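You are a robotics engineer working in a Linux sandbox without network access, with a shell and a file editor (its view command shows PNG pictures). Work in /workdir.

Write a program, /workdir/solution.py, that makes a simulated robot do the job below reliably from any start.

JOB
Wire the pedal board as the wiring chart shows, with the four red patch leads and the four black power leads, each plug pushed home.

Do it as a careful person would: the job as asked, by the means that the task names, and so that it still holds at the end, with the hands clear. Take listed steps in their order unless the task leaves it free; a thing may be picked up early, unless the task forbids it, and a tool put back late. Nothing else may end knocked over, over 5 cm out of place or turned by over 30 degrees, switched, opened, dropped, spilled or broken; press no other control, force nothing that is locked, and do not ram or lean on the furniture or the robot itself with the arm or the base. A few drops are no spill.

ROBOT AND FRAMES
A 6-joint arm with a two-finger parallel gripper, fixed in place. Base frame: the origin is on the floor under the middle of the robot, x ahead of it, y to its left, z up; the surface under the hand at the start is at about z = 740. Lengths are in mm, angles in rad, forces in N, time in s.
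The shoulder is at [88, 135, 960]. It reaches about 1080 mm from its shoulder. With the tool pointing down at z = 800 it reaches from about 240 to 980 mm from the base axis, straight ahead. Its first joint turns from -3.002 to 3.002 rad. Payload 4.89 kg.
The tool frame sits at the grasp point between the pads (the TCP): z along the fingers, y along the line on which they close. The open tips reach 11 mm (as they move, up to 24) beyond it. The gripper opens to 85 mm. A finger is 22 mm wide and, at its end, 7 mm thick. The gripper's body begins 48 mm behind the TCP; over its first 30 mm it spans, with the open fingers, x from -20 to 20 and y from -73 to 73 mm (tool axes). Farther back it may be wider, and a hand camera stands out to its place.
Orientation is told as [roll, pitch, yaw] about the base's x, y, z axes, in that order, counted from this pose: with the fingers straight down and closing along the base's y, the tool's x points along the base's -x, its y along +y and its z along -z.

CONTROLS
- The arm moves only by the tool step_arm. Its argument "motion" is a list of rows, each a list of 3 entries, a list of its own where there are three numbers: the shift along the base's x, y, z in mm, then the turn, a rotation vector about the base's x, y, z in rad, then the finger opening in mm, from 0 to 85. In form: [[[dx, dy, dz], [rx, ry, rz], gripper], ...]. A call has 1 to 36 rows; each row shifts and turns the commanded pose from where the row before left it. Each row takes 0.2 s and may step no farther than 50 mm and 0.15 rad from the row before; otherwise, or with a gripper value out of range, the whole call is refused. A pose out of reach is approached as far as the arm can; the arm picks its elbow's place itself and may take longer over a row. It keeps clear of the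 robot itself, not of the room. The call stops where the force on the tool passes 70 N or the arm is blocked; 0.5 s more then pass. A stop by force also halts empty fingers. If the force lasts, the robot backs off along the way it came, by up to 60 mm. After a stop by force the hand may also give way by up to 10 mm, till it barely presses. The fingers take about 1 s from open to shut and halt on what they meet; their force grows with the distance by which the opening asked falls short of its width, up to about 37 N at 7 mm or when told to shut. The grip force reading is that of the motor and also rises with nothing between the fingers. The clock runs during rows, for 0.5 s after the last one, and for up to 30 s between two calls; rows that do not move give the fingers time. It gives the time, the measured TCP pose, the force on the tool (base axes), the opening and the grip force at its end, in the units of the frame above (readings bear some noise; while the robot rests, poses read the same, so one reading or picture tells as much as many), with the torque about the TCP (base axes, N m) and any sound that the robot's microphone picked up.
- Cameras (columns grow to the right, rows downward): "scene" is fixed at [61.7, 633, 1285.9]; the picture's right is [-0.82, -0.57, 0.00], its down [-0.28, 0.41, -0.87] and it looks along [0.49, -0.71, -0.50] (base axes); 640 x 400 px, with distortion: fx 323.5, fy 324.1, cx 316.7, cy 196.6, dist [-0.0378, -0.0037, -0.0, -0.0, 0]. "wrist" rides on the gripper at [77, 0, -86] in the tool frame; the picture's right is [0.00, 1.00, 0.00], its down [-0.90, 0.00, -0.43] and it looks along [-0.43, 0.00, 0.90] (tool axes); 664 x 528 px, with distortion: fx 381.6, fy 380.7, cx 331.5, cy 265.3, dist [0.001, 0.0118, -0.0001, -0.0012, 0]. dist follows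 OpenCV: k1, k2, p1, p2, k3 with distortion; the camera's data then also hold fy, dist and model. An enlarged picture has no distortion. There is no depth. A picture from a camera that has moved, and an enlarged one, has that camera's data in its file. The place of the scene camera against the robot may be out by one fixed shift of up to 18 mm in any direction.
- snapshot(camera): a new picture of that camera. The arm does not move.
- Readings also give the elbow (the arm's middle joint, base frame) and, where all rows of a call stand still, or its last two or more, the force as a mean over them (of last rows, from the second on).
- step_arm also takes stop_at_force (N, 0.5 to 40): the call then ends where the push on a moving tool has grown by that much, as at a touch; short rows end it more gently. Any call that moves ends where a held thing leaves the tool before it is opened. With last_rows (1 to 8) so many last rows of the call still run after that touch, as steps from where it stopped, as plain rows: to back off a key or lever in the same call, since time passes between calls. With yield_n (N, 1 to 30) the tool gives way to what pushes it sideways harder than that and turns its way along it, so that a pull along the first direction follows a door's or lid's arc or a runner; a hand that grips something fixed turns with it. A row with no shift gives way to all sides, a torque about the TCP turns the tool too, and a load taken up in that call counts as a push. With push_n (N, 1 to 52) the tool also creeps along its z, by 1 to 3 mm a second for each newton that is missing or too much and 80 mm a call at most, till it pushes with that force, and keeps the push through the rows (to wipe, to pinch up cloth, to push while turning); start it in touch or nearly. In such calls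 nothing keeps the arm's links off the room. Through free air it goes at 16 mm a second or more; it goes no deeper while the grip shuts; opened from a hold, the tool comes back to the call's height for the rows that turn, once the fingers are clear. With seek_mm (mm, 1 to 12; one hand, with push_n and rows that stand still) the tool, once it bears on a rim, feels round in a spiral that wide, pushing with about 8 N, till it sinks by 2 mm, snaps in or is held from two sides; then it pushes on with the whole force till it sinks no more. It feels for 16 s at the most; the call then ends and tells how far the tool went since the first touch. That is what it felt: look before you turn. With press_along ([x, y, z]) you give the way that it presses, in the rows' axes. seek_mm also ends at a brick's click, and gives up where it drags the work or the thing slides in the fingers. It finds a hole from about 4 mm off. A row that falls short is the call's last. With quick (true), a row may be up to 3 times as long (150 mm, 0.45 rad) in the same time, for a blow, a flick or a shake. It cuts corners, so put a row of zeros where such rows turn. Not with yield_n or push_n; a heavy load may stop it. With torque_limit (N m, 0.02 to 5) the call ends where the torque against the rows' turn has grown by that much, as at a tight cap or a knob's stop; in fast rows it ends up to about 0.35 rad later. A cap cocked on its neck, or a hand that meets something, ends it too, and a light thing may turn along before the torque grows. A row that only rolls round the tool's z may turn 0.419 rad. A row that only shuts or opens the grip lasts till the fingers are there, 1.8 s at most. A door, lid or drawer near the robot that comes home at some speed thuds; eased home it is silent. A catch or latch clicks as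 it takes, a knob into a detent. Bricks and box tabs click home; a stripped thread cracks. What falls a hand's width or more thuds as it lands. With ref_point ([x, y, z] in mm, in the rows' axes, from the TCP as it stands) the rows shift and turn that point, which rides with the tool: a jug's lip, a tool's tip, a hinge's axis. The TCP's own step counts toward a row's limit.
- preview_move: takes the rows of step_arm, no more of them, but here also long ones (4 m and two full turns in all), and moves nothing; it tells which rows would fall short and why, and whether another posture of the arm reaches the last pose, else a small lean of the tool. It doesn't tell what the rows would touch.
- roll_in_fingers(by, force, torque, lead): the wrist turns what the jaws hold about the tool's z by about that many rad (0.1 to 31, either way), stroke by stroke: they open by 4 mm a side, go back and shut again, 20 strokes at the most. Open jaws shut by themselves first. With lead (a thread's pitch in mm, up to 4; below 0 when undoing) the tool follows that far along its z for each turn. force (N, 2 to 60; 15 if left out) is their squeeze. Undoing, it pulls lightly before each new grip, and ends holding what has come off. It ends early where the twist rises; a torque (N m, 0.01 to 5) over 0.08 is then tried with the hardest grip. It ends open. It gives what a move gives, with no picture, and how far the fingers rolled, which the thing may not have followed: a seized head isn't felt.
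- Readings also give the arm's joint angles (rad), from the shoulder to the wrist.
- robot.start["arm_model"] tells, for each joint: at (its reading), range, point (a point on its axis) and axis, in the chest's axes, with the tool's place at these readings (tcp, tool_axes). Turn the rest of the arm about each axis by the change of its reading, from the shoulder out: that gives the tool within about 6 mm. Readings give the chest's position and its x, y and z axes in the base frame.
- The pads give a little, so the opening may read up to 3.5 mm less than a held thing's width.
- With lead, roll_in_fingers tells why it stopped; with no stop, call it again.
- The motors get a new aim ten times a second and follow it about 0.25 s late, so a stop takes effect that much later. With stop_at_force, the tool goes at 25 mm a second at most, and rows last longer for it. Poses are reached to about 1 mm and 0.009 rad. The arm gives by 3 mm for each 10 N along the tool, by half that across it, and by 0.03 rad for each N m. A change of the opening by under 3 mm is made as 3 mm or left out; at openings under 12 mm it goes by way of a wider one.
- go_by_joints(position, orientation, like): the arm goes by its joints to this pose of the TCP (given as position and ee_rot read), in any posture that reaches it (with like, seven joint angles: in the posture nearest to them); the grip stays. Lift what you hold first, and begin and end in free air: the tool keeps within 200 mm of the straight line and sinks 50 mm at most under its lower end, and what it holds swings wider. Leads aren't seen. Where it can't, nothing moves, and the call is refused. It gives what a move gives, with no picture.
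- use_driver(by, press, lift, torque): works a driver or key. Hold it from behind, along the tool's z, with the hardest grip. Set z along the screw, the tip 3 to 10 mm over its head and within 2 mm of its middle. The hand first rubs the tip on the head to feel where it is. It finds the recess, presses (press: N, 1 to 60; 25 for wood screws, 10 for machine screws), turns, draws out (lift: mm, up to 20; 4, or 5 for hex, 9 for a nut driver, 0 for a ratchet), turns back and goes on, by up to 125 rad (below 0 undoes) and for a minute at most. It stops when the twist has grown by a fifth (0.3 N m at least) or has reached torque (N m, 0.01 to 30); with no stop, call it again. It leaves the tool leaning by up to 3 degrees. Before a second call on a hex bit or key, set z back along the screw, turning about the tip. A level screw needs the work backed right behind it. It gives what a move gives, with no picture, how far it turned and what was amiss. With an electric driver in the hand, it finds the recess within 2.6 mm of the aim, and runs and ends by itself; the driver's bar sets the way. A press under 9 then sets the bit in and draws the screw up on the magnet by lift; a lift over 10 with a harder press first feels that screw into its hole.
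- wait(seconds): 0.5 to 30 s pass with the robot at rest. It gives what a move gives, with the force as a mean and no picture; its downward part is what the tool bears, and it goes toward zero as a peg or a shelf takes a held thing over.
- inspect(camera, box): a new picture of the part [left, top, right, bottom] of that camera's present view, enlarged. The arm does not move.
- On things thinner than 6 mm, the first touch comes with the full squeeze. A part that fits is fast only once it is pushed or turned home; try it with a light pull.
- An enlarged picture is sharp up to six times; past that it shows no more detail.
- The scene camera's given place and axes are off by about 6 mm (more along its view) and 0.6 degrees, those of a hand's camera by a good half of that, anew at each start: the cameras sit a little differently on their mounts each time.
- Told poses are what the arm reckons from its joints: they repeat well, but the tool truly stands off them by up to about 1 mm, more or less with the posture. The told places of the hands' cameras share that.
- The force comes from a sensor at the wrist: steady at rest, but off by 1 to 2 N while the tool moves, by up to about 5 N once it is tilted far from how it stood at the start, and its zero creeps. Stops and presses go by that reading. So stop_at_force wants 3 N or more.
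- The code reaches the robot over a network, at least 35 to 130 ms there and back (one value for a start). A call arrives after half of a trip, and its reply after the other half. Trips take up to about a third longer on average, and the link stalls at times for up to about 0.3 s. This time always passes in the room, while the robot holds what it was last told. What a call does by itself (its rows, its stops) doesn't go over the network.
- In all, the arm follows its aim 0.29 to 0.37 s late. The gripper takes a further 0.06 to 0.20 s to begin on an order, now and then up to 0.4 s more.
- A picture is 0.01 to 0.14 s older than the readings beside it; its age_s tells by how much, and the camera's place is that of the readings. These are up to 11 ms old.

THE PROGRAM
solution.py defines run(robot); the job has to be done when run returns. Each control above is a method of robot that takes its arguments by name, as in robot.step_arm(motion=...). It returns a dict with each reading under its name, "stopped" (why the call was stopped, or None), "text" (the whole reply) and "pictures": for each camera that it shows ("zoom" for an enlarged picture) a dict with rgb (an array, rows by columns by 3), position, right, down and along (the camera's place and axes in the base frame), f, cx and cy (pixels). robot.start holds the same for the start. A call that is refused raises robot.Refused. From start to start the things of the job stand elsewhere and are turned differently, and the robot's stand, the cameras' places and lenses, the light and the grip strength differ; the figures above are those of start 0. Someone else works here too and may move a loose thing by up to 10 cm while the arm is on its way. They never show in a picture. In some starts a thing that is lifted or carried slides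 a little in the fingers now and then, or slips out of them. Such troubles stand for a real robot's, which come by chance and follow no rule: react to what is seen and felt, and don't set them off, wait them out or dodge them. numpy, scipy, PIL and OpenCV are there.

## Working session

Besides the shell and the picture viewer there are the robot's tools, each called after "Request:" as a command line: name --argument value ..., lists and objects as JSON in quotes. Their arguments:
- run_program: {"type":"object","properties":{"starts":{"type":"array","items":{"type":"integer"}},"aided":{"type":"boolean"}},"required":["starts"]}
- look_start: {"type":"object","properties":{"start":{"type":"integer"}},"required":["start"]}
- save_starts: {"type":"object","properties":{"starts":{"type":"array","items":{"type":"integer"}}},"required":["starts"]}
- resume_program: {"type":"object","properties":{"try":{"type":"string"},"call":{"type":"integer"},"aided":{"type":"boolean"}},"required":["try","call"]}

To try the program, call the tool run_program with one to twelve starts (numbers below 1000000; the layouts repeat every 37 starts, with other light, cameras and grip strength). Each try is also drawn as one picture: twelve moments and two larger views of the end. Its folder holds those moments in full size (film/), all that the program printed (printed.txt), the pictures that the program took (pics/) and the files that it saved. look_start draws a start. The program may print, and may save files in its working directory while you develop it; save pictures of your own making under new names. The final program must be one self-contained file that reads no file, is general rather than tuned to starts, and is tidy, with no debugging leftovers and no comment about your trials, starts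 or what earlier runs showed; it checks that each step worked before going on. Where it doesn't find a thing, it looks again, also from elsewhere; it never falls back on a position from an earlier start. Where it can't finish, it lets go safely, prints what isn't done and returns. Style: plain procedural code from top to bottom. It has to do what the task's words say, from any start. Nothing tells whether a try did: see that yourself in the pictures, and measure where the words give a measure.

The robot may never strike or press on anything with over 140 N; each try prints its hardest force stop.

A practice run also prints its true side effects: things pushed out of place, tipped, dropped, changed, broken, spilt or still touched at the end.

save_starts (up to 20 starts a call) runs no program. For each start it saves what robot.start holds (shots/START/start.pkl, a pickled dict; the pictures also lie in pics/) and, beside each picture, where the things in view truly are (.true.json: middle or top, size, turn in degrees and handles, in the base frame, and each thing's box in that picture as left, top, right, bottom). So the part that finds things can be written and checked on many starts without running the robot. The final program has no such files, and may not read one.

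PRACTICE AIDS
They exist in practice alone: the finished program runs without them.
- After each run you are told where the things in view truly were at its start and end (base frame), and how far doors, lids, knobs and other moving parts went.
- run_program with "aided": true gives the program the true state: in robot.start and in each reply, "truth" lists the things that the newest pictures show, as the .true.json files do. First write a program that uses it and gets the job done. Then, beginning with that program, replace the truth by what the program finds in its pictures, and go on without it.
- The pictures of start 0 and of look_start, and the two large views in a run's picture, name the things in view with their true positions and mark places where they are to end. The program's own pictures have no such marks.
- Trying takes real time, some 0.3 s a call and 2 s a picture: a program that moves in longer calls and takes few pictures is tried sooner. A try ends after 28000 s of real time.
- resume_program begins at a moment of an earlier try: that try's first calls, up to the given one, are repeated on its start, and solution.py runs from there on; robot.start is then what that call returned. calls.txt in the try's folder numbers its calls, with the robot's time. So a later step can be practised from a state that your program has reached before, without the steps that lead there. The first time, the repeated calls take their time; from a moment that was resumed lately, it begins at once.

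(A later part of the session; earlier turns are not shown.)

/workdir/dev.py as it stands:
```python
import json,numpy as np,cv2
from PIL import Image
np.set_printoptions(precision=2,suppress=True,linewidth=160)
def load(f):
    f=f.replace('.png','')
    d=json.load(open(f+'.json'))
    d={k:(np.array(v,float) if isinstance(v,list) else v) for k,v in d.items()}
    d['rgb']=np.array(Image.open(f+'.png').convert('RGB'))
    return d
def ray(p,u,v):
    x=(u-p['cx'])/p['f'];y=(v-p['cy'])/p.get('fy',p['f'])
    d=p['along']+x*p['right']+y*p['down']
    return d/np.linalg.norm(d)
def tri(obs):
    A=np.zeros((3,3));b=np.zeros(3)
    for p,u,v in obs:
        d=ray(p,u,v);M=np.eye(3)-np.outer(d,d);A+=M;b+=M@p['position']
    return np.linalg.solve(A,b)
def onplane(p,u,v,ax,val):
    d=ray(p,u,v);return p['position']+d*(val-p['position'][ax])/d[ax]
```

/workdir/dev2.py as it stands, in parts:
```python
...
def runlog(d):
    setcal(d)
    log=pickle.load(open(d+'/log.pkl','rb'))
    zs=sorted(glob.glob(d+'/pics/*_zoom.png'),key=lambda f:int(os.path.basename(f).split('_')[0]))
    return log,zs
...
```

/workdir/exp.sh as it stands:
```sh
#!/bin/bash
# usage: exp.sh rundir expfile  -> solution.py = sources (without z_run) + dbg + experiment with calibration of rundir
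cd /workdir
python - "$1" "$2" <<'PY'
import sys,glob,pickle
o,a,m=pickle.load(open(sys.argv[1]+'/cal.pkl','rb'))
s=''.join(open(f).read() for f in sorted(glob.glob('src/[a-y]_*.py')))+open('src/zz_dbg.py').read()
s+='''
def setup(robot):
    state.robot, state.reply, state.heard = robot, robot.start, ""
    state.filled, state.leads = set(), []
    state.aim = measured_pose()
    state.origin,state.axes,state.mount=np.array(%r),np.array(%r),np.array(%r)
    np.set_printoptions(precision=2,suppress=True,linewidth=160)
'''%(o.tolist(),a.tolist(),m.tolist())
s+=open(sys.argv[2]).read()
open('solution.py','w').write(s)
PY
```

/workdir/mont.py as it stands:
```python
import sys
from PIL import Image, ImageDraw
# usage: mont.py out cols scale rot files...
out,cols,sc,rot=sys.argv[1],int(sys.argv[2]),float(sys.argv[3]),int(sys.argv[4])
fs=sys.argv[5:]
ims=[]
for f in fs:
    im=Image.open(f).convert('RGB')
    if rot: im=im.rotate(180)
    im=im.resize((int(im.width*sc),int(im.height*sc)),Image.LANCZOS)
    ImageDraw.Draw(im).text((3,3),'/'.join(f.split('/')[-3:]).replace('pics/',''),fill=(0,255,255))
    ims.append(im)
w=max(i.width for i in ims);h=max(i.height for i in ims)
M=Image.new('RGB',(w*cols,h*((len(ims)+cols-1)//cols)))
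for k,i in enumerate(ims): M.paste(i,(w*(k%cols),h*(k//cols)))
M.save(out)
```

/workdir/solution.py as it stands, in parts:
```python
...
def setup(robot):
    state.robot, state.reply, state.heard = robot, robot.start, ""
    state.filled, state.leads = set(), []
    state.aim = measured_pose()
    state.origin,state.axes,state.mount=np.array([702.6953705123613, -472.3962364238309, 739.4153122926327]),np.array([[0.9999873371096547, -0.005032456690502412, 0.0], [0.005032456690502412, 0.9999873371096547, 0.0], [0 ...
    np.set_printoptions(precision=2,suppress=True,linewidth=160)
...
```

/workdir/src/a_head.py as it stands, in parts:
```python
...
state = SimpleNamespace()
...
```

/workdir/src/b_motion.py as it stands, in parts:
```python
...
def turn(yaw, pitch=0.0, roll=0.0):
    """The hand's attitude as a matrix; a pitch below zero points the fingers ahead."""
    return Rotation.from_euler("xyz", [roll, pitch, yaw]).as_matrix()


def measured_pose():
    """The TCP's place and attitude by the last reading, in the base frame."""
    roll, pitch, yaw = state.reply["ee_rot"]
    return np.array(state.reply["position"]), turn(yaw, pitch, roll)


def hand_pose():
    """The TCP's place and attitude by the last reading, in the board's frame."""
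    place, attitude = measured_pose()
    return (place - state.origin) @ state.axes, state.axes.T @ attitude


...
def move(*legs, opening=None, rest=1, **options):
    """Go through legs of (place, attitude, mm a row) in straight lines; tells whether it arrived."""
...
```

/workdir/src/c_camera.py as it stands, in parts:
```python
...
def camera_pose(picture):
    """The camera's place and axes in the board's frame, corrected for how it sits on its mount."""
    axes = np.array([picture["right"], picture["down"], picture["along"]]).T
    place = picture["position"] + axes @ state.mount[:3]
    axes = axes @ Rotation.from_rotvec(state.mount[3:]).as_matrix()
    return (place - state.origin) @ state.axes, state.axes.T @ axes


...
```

```bash
cd /workdir && sed -n 19,32p runs/012_start4/calls.txt | tr '\n' ';'; cat > /tmp/t.py <<'EOF'
exec(open('/workdir/dev2.py').read())
for d in ('runs/008_start4','runs/012_start4','runs/012_start1'):
    log,zs=runlog(d)
    for f in zs[:8]:
        print(f,camera_pose(load(f))[0])
EOF
python /tmp/t.py; head -8 runs/012_start4/log.txt
```

```text
19 21.9 s step_arm;20 21.9 s snapshot;21 28.6 s step_arm;22 28.7 s inspect;23 28.8 s inspect;24 33.5 s step_arm;25 33.7 s inspect;26 36.3 s step_arm;27 36.4 s inspect;28 38.1 s step_arm;29 42.3 s step_arm;30 43.8 s step_arm;31 48.1 s step_arm;32 50.8 s step_arm;runs/008_start4/pics/026_zoom.png [-172.06   42.    508.69]
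runs/008_start4/pics/027_zoom.png [-172.06   42.    508.69]
runs/008_start4/pics/029_zoom.png [-243.68  150.72  183.03]
runs/008_start4/pics/032_zoom.png [-244.05  226.62  182.83]
runs/008_start4/pics/037_zoom.png [-258.32  189.41   93.11]
runs/008_start4/pics/039_zoom.png [-155.27  190.92  139.57]
runs/008_start4/pics/042_zoom.png [-155.37  190.72  118.07]
runs/008_start4/pics/049_zoom.png [-172.65   42.5   509.68]
runs/012_start4/pics/026_zoom.png [-170.84   41.28  509.35]
runs/012_start4/pics/027_zoom.png [-170.84   41.28  509.35]
runs/012_start4/pics/029_zoom.png [-150.01 -169.75  271.98]
runs/012_start4/pics/032_zoom.png [-170.54  -11.91  259.41]
runs/012_start4/pics/040_zoom.png [-179.06  123.25  592.41]
runs/012_start4/pics/041_zoom.png [-179.06  123.25  592.41]
runs/012_start4/pics/044_zoom.png [-149.81 -128.16  271.68]
runs/012_start4/pics/046_zoom.png [-178.23   28.54  259.31]
runs/012_start1/pics/026_zoom.png [-173.07   40.7   513.84]
runs/012_start1/pics/027_zoom.png [-172.97   40.7   513.74]
runs/012_start1/pics/030_zoom.png [-159.63 -160.43  214.53]
runs/012_start1/pics/032_zoom.png [-168.38    0.65  210.43]
runs/012_start1/pics/040_zoom.png [-174.78   62.71  542.07]
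runs/012_start1/pics/041_zoom.png [-174.78   62.61  541.97]
runs/012_start1/pics/044_zoom.png [-165.76   64.29  214.42]
runs/012_start1/pics/046_zoom.png [-161.71  224.25  209.72]
   22 p0 cal [ 702.7  -472.4   739.42] [ 1.03 -1.21  0.56  0.    0.    0.  ]
   29 p2 SURVEY 0 8 (2 3 3 2 7 11 5 6) .
   29 p2 JOB <black [ -29.7 -151.9    5.8] y0.19 p0.00 > PHASE 9V
   36 p4 close <black [ -29.7 -151.9    5.8] y0.19 p0.00 > <black [ -29.3 -151.9    5.6] y0.16 p-0.02 > 0.58
   36 p4 crowded -20.01
   42 p4 down [-16.19  67.21  80.37] [-0.  -0.2  1.2] False
   51 p6 SURVEY 1 8 (3 3 3 3 7 12 16 10) .
   51 p6 JOB <black [ -36.9 -110.9    5.8] y0.19 p0.00 > SUPPLY 2
```

```bash
cd /workdir && cat > /tmp/e1.py <<'EOF'
def prev(place,attitude):
    start,facing=measured_pose()
    shift = state.origin + state.axes @ place - start
    swing = Rotation.from_matrix(state.axes @ attitude @ facing.T).as_rotvec()
    return state.robot.preview_move(motion=[[shift.tolist(),swing.tolist(),20]])['text']
def run(robot):
    setup(robot); state.opening=85.0
    middle=np.array([-37,-153,6.])
    for roll in (0.42, 0.42):
        attitude = turn(0.19, 0, roll) @ turn(0, -0.15)
        place = middle + attitude @ [0, 0, 120]
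        move((place, attitude, 45), opening=20, rest=2)
        print(hand_pose()[0]-place); print('\n'.join(l for l in state.reply['text'].split('\n') if not l.startswith(('chest','elbow','ft_','torque','grip','width')))); print([k for k in state.reply][-5:])
        state.aim=measured_pose()
    for y in (-300,-220,330):
      for yaw in (-1.5,-.4,.4,1.5):
        for roll in ((.42,-.42) if abs(yaw)<1 else (0,)):
            attitude = turn(yaw, 0, roll) @ turn(0, -0.15)
            place = np.array([-40,y,6]) + attitude @ [0, 0, 120]
            print(y,yaw,roll,prev(place,attitude)[:150].replace('\n',' '))
EOF
./exp.sh runs/012_start4 /tmp/e1.py
```

```text
(no output)
```

Request:
resume_program --try "012_start4" --call 23 --aided true

```text
start 4: the program ran to its end; ended at 34 s after 20 calls; force stops 0; side effects: none; picture: runs/014_start4/film.png
truly, at the start (base frame, mm): red patch lead middle [481.0, -790.0, 743.0]; red patch plug middle [581.0, -762.0, 747.0], turned -63.0 degrees; red patch plug middle [562.0, -725.0, 747.0], turned -63.0 degrees; black power lead middle [423.0, -575.0, 742.0]; black power plug middle [519.0, -600.0, 746.0], turned -92.0 degrees; black power plug middle [521.0, -558.0, 746.0], turned -92.0 degrees; black power lead middle [562.0, -625.0, 742.0]; black power plug middle [661.0, -627.0, 746.0], turned -79.0 degrees; black power plug middle [653.0, -586.0, 746.0], turned -79.0 degrees; red patch lead middle [504.0, -471.0, 743.0]; red patch plug middle [605.0, -490.0, 747.0], turned -89.0 degrees; red patch plug middle [605.0, -449.0, 747.0], turned -89.0 degrees; black power lead middle [533.0, -331.0, 742.0]; black power plug middle [623.0, -373.0, 746.0], turned -102.0 degrees; black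 power plug middle [632.0, -332.0, 746.0], turned -102.0 degrees; red patch lead middle [453.0, -309.0, 745.0]
truly, at the end (base frame, mm): red patch lead middle [481.0, -790.0, 743.0]; red patch plug middle [581.0, -762.0, 747.0], turned -63.0 degrees; red patch plug middle [562.0, -725.0, 747.0], turned -63.0 degrees; black power lead middle [423.0, -575.0, 742.0]; black power plug middle [519.0, -600.0, 746.0], turned -92.0 degrees; black power plug middle [521.0, -558.0, 746.0], turned -92.0 degrees; black power lead middle [562.0, -625.0, 742.0]; black power plug middle [661.0, -627.0, 746.0], turned -79.0 degrees; black power plug middle [653.0, -586.0, 746.0], turned -79.0 degrees; red patch lead middle [504.0, -471.0, 743.0]; red patch plug middle [605.0, -490.0, 747.0], turned -89.0 degrees; red patch plug middle [605.0, -449.0, 747.0], turned -89.0 degrees; black power lead middle [533.0, -331.0, 742.0]; black power plug middle [623.0, -373.0, 746.0], turned -102.0 degrees; black power plug middle [632.0, -332.0, 746.0], turned -102.0 degrees; red patch lead middle [453.0, -309.0, 745.0]
[-20.88  72.93  86.64]
time: 31.1
position: [637.0, -603.7, 940.4]
ee_rot: [0.298, -0.037, 0.108]
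joint angles: [-1.016, 1.23, 0.0, 0.096, 1.07, 1.41, -1.15]
out of reach, approached as far as the arm can: row 7 (row 7: joint 3 at its end (1 is at the shoulder); short by 29.0 mm and 0.035 rad)
joints allow a turn about the tool's z of: [4.189, -1.92]
["joints allow a turn about the tool's z of", 'chest position', 'chest axes', 'truth', 'pictures']
[-20.19  71.32  82.64]
time: 32.0
position: [637.7, -605.3, 936.4]
ee_rot: [0.298, -0.037, 0.108]
joint angles: [-1.016, 1.248, 0.0, 0.068, 1.061, 1.412, -1.15]
out of reach, approached as far as the arm can: row 1 (row 1: joint 3 at its end (1 is at the shoulder); short by 34.0 mm and 0.052 rad)
joints allow a turn about the tool's z of: [4.189, -1.92]
["joints allow a turn about the tool's z of", 'chest position', 'chest axes', 'truth', 'pictures']
-300 -1.5 0 would fall short: row 1 (row 1: joint 3 at its end (1 is at the shoulder); short by 36.0 mm and 0.349 rad; no clear posture reaches the last pose from
-300 -0.4 0.42 would fall short: row 1 (row 1: joint 3 at its end (1 is at the shoulder); short by 216.0 mm and 0.559 rad; no clear posture reaches the last pose fro
-300 -0.4 -0.42 every row is in reach
-300 0.4 0.42 would fall short: row 1 (row 1: joint 3 at its end (1 is at the shoulder); short by 234.0 mm and 0.279 rad; no clear posture reaches the last pose fro
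-300 0.4 -0.42 every row is in reach
-300 1.5 0 would fall short: row 1 (row 1: joint 3 at its end (1 is at the shoulder); short by 198.0 mm and 1.379 rad; no clear posture reaches the last pose fro
-220 -1.5 0 every row is in reach
-220 -0.4 0.42 would fall short: row 1 (row 1: joint 3 at its end (1 is at the shoulder); short by 132.0 mm and 0.506 rad; no clear posture reaches the last pose fro
-220 -0.4 -0.42 every row is in reach
-220 0.4 0.42 would fall short: row 1 (row 1: joint 3 at its end (1 is at the shoulder); short by 162.0 mm and 0.297 rad; no clear posture reaches the last pose fro
-220 0.4 -0.42 every row is in reach
-220 1.5 0 would fall short: row 1 (row 1: joint 3 at its end (1 is at the shoulder); short by 125.0 mm and 1.326 rad; no clear posture reaches the last pose fro
330 -1.5 0 every row is in reach
330 -0.4 0.42 every row is in reach
330 -0.4 -0.42 every row is in reach
330 0.4 0.42 every row is in reach
330 0.4 -0.42 every row is in reach
330 1.5 0 every row is in reach
```

```bash
cd /workdir && python - <<'EOF'
import pickle,glob,numpy as np,json
np.set_printoptions(precision=2,suppress=True,linewidth=160)
s=pickle.load(open('shots/0/start.pkl','rb'))
m=s['arm_model']
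print(json.dumps(m)[:2000])
for k in range(0,20,3):
    s=pickle.load(open('shots/%d/start.pkl'%k,'rb'));print(k,s['chest position'],s['position'])
for d in sorted(glob.glob('runs/007*')):
    o,a,m=pickle.load(open(d+'/cal.pkl','rb'));p=o+a@[0,-220,35];print(d,o,np.linalg.norm(p[:2]-[88,135]).round())
EOF
```

```text
{"at": [-0.20176, 0.12322, 0.0, 1.62822, 1.75353, 1.56957, -0.20298], "range": [[-2.96706, 2.96706], [-1.65806, 1.95477], [0.0, 0.0], [0.03491, 2.86234], [-1.15192, 4.76475], [-2.96706, 2.96706], [-3.05433, 3.05433]], "point": [[60.0, 0.0, 0.0], [87.6, 135.2, 0.0], [87.6, 135.2, 0.0], [112.5, -3.6, 421.8], [490.4, -80.9, 351.4], [515.8, 43.6, 351.4], [614.0, 23.6, 251.6]], "axis": [[0.0, 0.0, 1.0], [0.2003, 0.9797, 0.0], [0.0, 0.0, 0.0], [0.2003, 0.9797, 0.0], [-0.2003, -0.9797, 0.0], [-0.9797, 0.2003, -0.0022], [0.0024, 0.0007, -1.0]], "slides": [false, false, false, false, false, false, false], "tcp": [614.4, 23.7, 109.6], "tool_axes": [[-1.0, -0.0013, -0.0024], [-0.0013, 1.0, 0.0007], [0.0024, 0.0007, -1.0]]}
0 [-0.1, 0.1, 960.0] [614.4, 23.9, 1069.5]
3 [0.0, 0.1, 960.0] [559.8, -181.6, 1022.6]
6 [-0.0, 0.0, 960.0] [142.4, -575.0, 1082.7]
9 [-0.1, 0.1, 960.0] [585.2, 18.8, 1045.2]
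12 [-0.0, 0.0, 959.9] [215.0, -485.5, 1102.7]
15 [0.0, 0.2, 960.0] [483.9, -27.4, 1032.5]
18 [0.0, 0.1, 960.1] [339.2, -345.1, 1033.1]
runs/007_start0 [ 686.43 -497.8   740.52] 1037.0
runs/007_start1 [ 722.64 -492.79  739.14] 1056.0
runs/007_start2 [ 735.59 -487.07  741.05] 1063.0
runs/007_start3 [ 693.48 -477.08  739.86] 1034.0
runs/007_start4 [ 702.52 -472.36  739.35] 1031.0
runs/007_start5 [ 669.21 -445.03  740.5 ] 990.0
runs/007_start6 [ 671.69 -490.46  738.99] 1024.0
runs/007_start7 [ 669.54 -480.91  739.64] 1015.0
runs/007_start8 [ 690.84 -498.8   740.99] 1050.0
runs/007_start9 [ 728.23 -510.49  740.65] 1079.0
```

```bash
cd /workdir && grep seek runs/012_start0/log.txt | cut -c1-330; grep -v -e 'held[01]' -e before runs/012_start0/log.txt | sed -n 57,135p | cut -c1-150
```

```text
   94 p12 seek [ 1.39 -0.18  2.13] [-7.84  1.14  0.23] snap stopped in row 3: it sank and bears again, or is held from two sides; the commanded pose is now the measured one
  256 p40 down [-0.94 -0.12  1.06] [-0.22  0.59  0.3 ] False
  258 p40 grip 11.60 37.30 [-0.23  0.57  0.41]
  270 p41 carried 0.00 True 11.60 [-0.13  0.8  -0.1 ] None
  276 p42 push SUPPLY 4 [ 1.22 -0.13  0.7 ] [-14.8    1.07   2.03] (-0.13 0.27 -0.01) snap False
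  284 p44 SURVEY 7 7 (4 3 3 15 12 13 7) .
  284 p44 JOB <black [-89.8 280.7   5.8] y1.25 p0.00 > DELAY 9V
  291 p46 close <black [-89.8 280.7   5.8] y1.25 p0.00 > <black [-90.8 278.6   6. ] y1.24 p-0.01 > 0.75
  291 p46 crowded -30.00
  298 p46 down [-0.39  0.29  0.39] [-0.09 -0.3   1.2 ] False
  299 p46 grip 11.20 36.70 [-0.28 -0.52  0.69]
  306 p47 carried 0.00 True 11.60 [ 0.28  0.61 -0.3 ] None
  312 p48 push DELAY 9V [ 0.99 -0.14  0.45] [-16.5    1.18   1.62] (-0.06 0.27 0.08) snap False
  320 p50 SURVEY 8 7 (4 3 2 15 15 12 7) .
  320 p50 JOB <red [-91.5 367.5   7. ] y0.01 p0.00 > AMP IN
  327 p52 close <red [-91.5 367.5   7. ] y0.01 p0.00 > <red [-91.4 367.    6.6] y0.00 p-0.02 > 0.71
  327 p52 crowded -15.72
  333 p52 down [-0.67  0.54  0.64] [-0.13  0.7   0.4 ] False
  335 p52 grip 13.90 36.50 [-0.06  0.84  0.31]
  341 p53 carried 0.00 True 13.90 [-0.86  1.57 -0.1 ] None
  350 p54 push AMP IN [ 2.08  0.05 -0.06] [-13.58  -1.45  -0.72] (-0.22 0.18 -0.08) snap False
  358 p56 SURVEY 9 8 (3 4 3 3 15 14 11 7) .
  358 p56 JOB <red [-25.1 301.2   7. ] y0.23 p0.00 > DELAY OUT
  365 p58 close <red [-25.1 301.2   7. ] y0.23 p0.00 > <red [-26.  300.2   7.2] y0.21 p0.01 > 0.69
  365 p58 crowded -0.27
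  371 p58 down [-0.59 -0.04  1.08] [-0.11  0.2  -0.2 ] False
  372 p58 grip 13.90 36.70 [-0.66  0.65 -0.11]
  378 p59 carried 12.36 True 13.90 [0.55 1.32 0.7 ] None
  386 p60 push DELAY OUT [ 1.31  0.06 -0.1 ] [-13.86   1.57  -0.34] (-0.19 0.28 0.04) snap False
  394 p62 SURVEY 10 8 (3 4 3 3 15 15 11 7) .
  394 p62 JOB <red [-102.9   -2.5    7. ] y0.10 p0.00 > PHASE OUT
  401 p64 close <red [-102.9   -2.5    7. ] y0.10 p0.00 > <red [-102.5   -2.7    6.6] y0.11 p-0.02 > 0.73
  401 p64 crowded -2.62
  407 p64 down [-1.19  0.21  0.63] [0.38 0.52 0.2 ] False
  409 p64 grip 13.90 36.40 [0.27 0.79 0.31]
  416 p65 carried 0.00 True 13.90 [-0.65  1.17 -0.1 ] None
  424 p66 push PHASE OUT [-4.87 -0.2  -0.4 ] [ 7.88 -1.88 -2.5 ] (-0.13 -0.21 -0.10)  True
  426 p66 push PHASE OUT [-0.75 -0.63  0.4 ] [-11.    -0.56  -1.39] (-0.20 0.21 -0.07)  False
  428 p66 push PHASE OUT [ 0.95 -0.56  0.1 ] [-10.7   -1.21  -1.55] (-0.11 0.18 -0.07) snap False
  436 p68 SURVEY 11 8 (3 4 2 3 14 13 14 7) .
  436 p68 JOB <red [-102.4   50.2    7. ] y1.06 p0.00 > CHORUS IN
  442 p70 close <red [-102.4   50.2    7. ] y1.06 p0.00 > <red [-102.5   49.5    6.6] y1.06 p0.01 > 0.79
  442 p70 crowded 8.51
  442 p70 aside <red [-102.5   49.5    6.6] y1.06 p0.01 > [-102.04   50.36    6.61] 7.00 0.80 <red [-104.9    4.5    7. ] y0.35 p0.00 >
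  449 p70 down [-3.18  0.78  1.04] [ 0.51 -0.28  0.7 ] False
  451 p70 grip 13.90 37.00 [ 0.6  -0.25  0.54]
  456 p70 carried 14.87 True 13.90 [ 0.27  0.81 -0.3 ] None
  464 p72 SURVEY 12 8 (3 4 2 3 13 13 15 7) .
  464 p72 JOB <red [-122.1   39.2    7. ] y1.20 p0.00 > CHORUS IN
  471 p74 close <red [-122.1   39.2    7. ] y1.20 p0.00 > <red [-122.6   38.3    7.1] y1.19 p-0.04 > 0.84
  471 p74 crowded 5.73
  471 p74 aside <red [-122.6   38.3    7.1] y1.19 p-0.04 > [-124.42   33.69    7.35] 7.00 0.80 <red [-101.9   46.6    7. ] y0.00 p0.00 >
  478 p74 down [-3.43  0.71  1.54] [0.59 0.32 0.8 ] False
  480 p74 grip 13.60 37.10 [0.5  0.47 0.81]
  484 p74 carried 0.00 True 13.90 [ 0.02 -0.4   0.6 ] None
  494 p76 SURVEY 13 8 (3 4 4 3 13 15 13 7) .
  494 p76 JOB <red [-91.4  53.    7. ] y0.80 p0.00 > CHORUS IN
  500 p78 close <red [-91.4  53.    7. ] y0.80 p0.00 > <red [-92.5  53.5  17.1] y0.81 p0.17 > 0.84
  500 p78 crowded -4.06
  507 p78 down [-3.41  0.95  0.94] [-1.04  0.86  0.7 ] False
  509 p78 grip 13.60 36.80 [-0.9   0.82  0.18]
  516 p79 carried 22.89 True 13.60 [-0.33  0.69  0.2 ] None
  524 p80 push CHORUS IN [-6.13  0.17 -0.39] [ 3.9   0.06 -1.5 ] (-0.26 0.08 -0.07)  True
  527 p80 push CHORUS IN [ 1.79 -0.2  -0.19] [-10.74  -0.64  -3.25] (-0.20 0.22 -0.04) snap False
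  535 p82 SURVEY 14 8 (3 4 4 3 14 15 12 7) .
  535 p82 JOB <black [ -53.  -176.3    5.8] y0.08 p0.00 > DRIVE 9V
  541 p84 close <black [ -53.  -176.3    5.8] y0.08 p0.00 > <black [ -52.8 -177.3    4.8] y0.05 p-0.02 > 0.66
  541 p84 crowded -20.75
  548 p84 down [-11.67  72.22  79.49] [0.3  0.11 0.8 ] False
  556 p86 SURVEY 15 8 (4 5 4 4 18 19 17 9) .
  556 p86 JOB <black [ -52.2 -176.1    5.8] y0.07 p0.00 > DRIVE 9V
  564 p88 close <black [ -52.2 -176.1    5.8] y0.07 p0.00 > <black [ -52.8 -177.2    5.4] y0.04 p-0.03 > 0.65
  564 p88 crowded -20.50
  564 p88 aside <black [ -52.8 -177.2    5.4] y0.04 p-0.03 > [ -65.79 -177.75    5.83] 5.75 0.80 <black [ -52.8 -177.9    5.8] y0.00 p0.00 >
  571 p88 down [-11.79  72.08  79.34] [ 1.21 -0.15  1.1 ] False
  580 p90 SURVEY 16 8 (3 4 4 4 18 20 17 9) .
  580 p90 JOB <black [ -52.3 -176.2    5.8] y0.06 p0.00 > DRIVE 9V
  587 p92 close <black [ -52.3 -176.2    5.8] y0.06 p0.00 > <black [ -52.6 -177.5    4.6] y0.05 p-0.02 > 0.68
  587 p92 crowded -21.04
  594 p92 down [-11.7   72.63  79.26] [-0.21  0.19  0.6 ] False
```

```bash
cd /workdir && python mont.py /tmp/m.png 2 0.9 0 runs/012_start0/s{00,03,06,07,08,09,11,13,15,19}.jpg
```

```text
(no output)
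```

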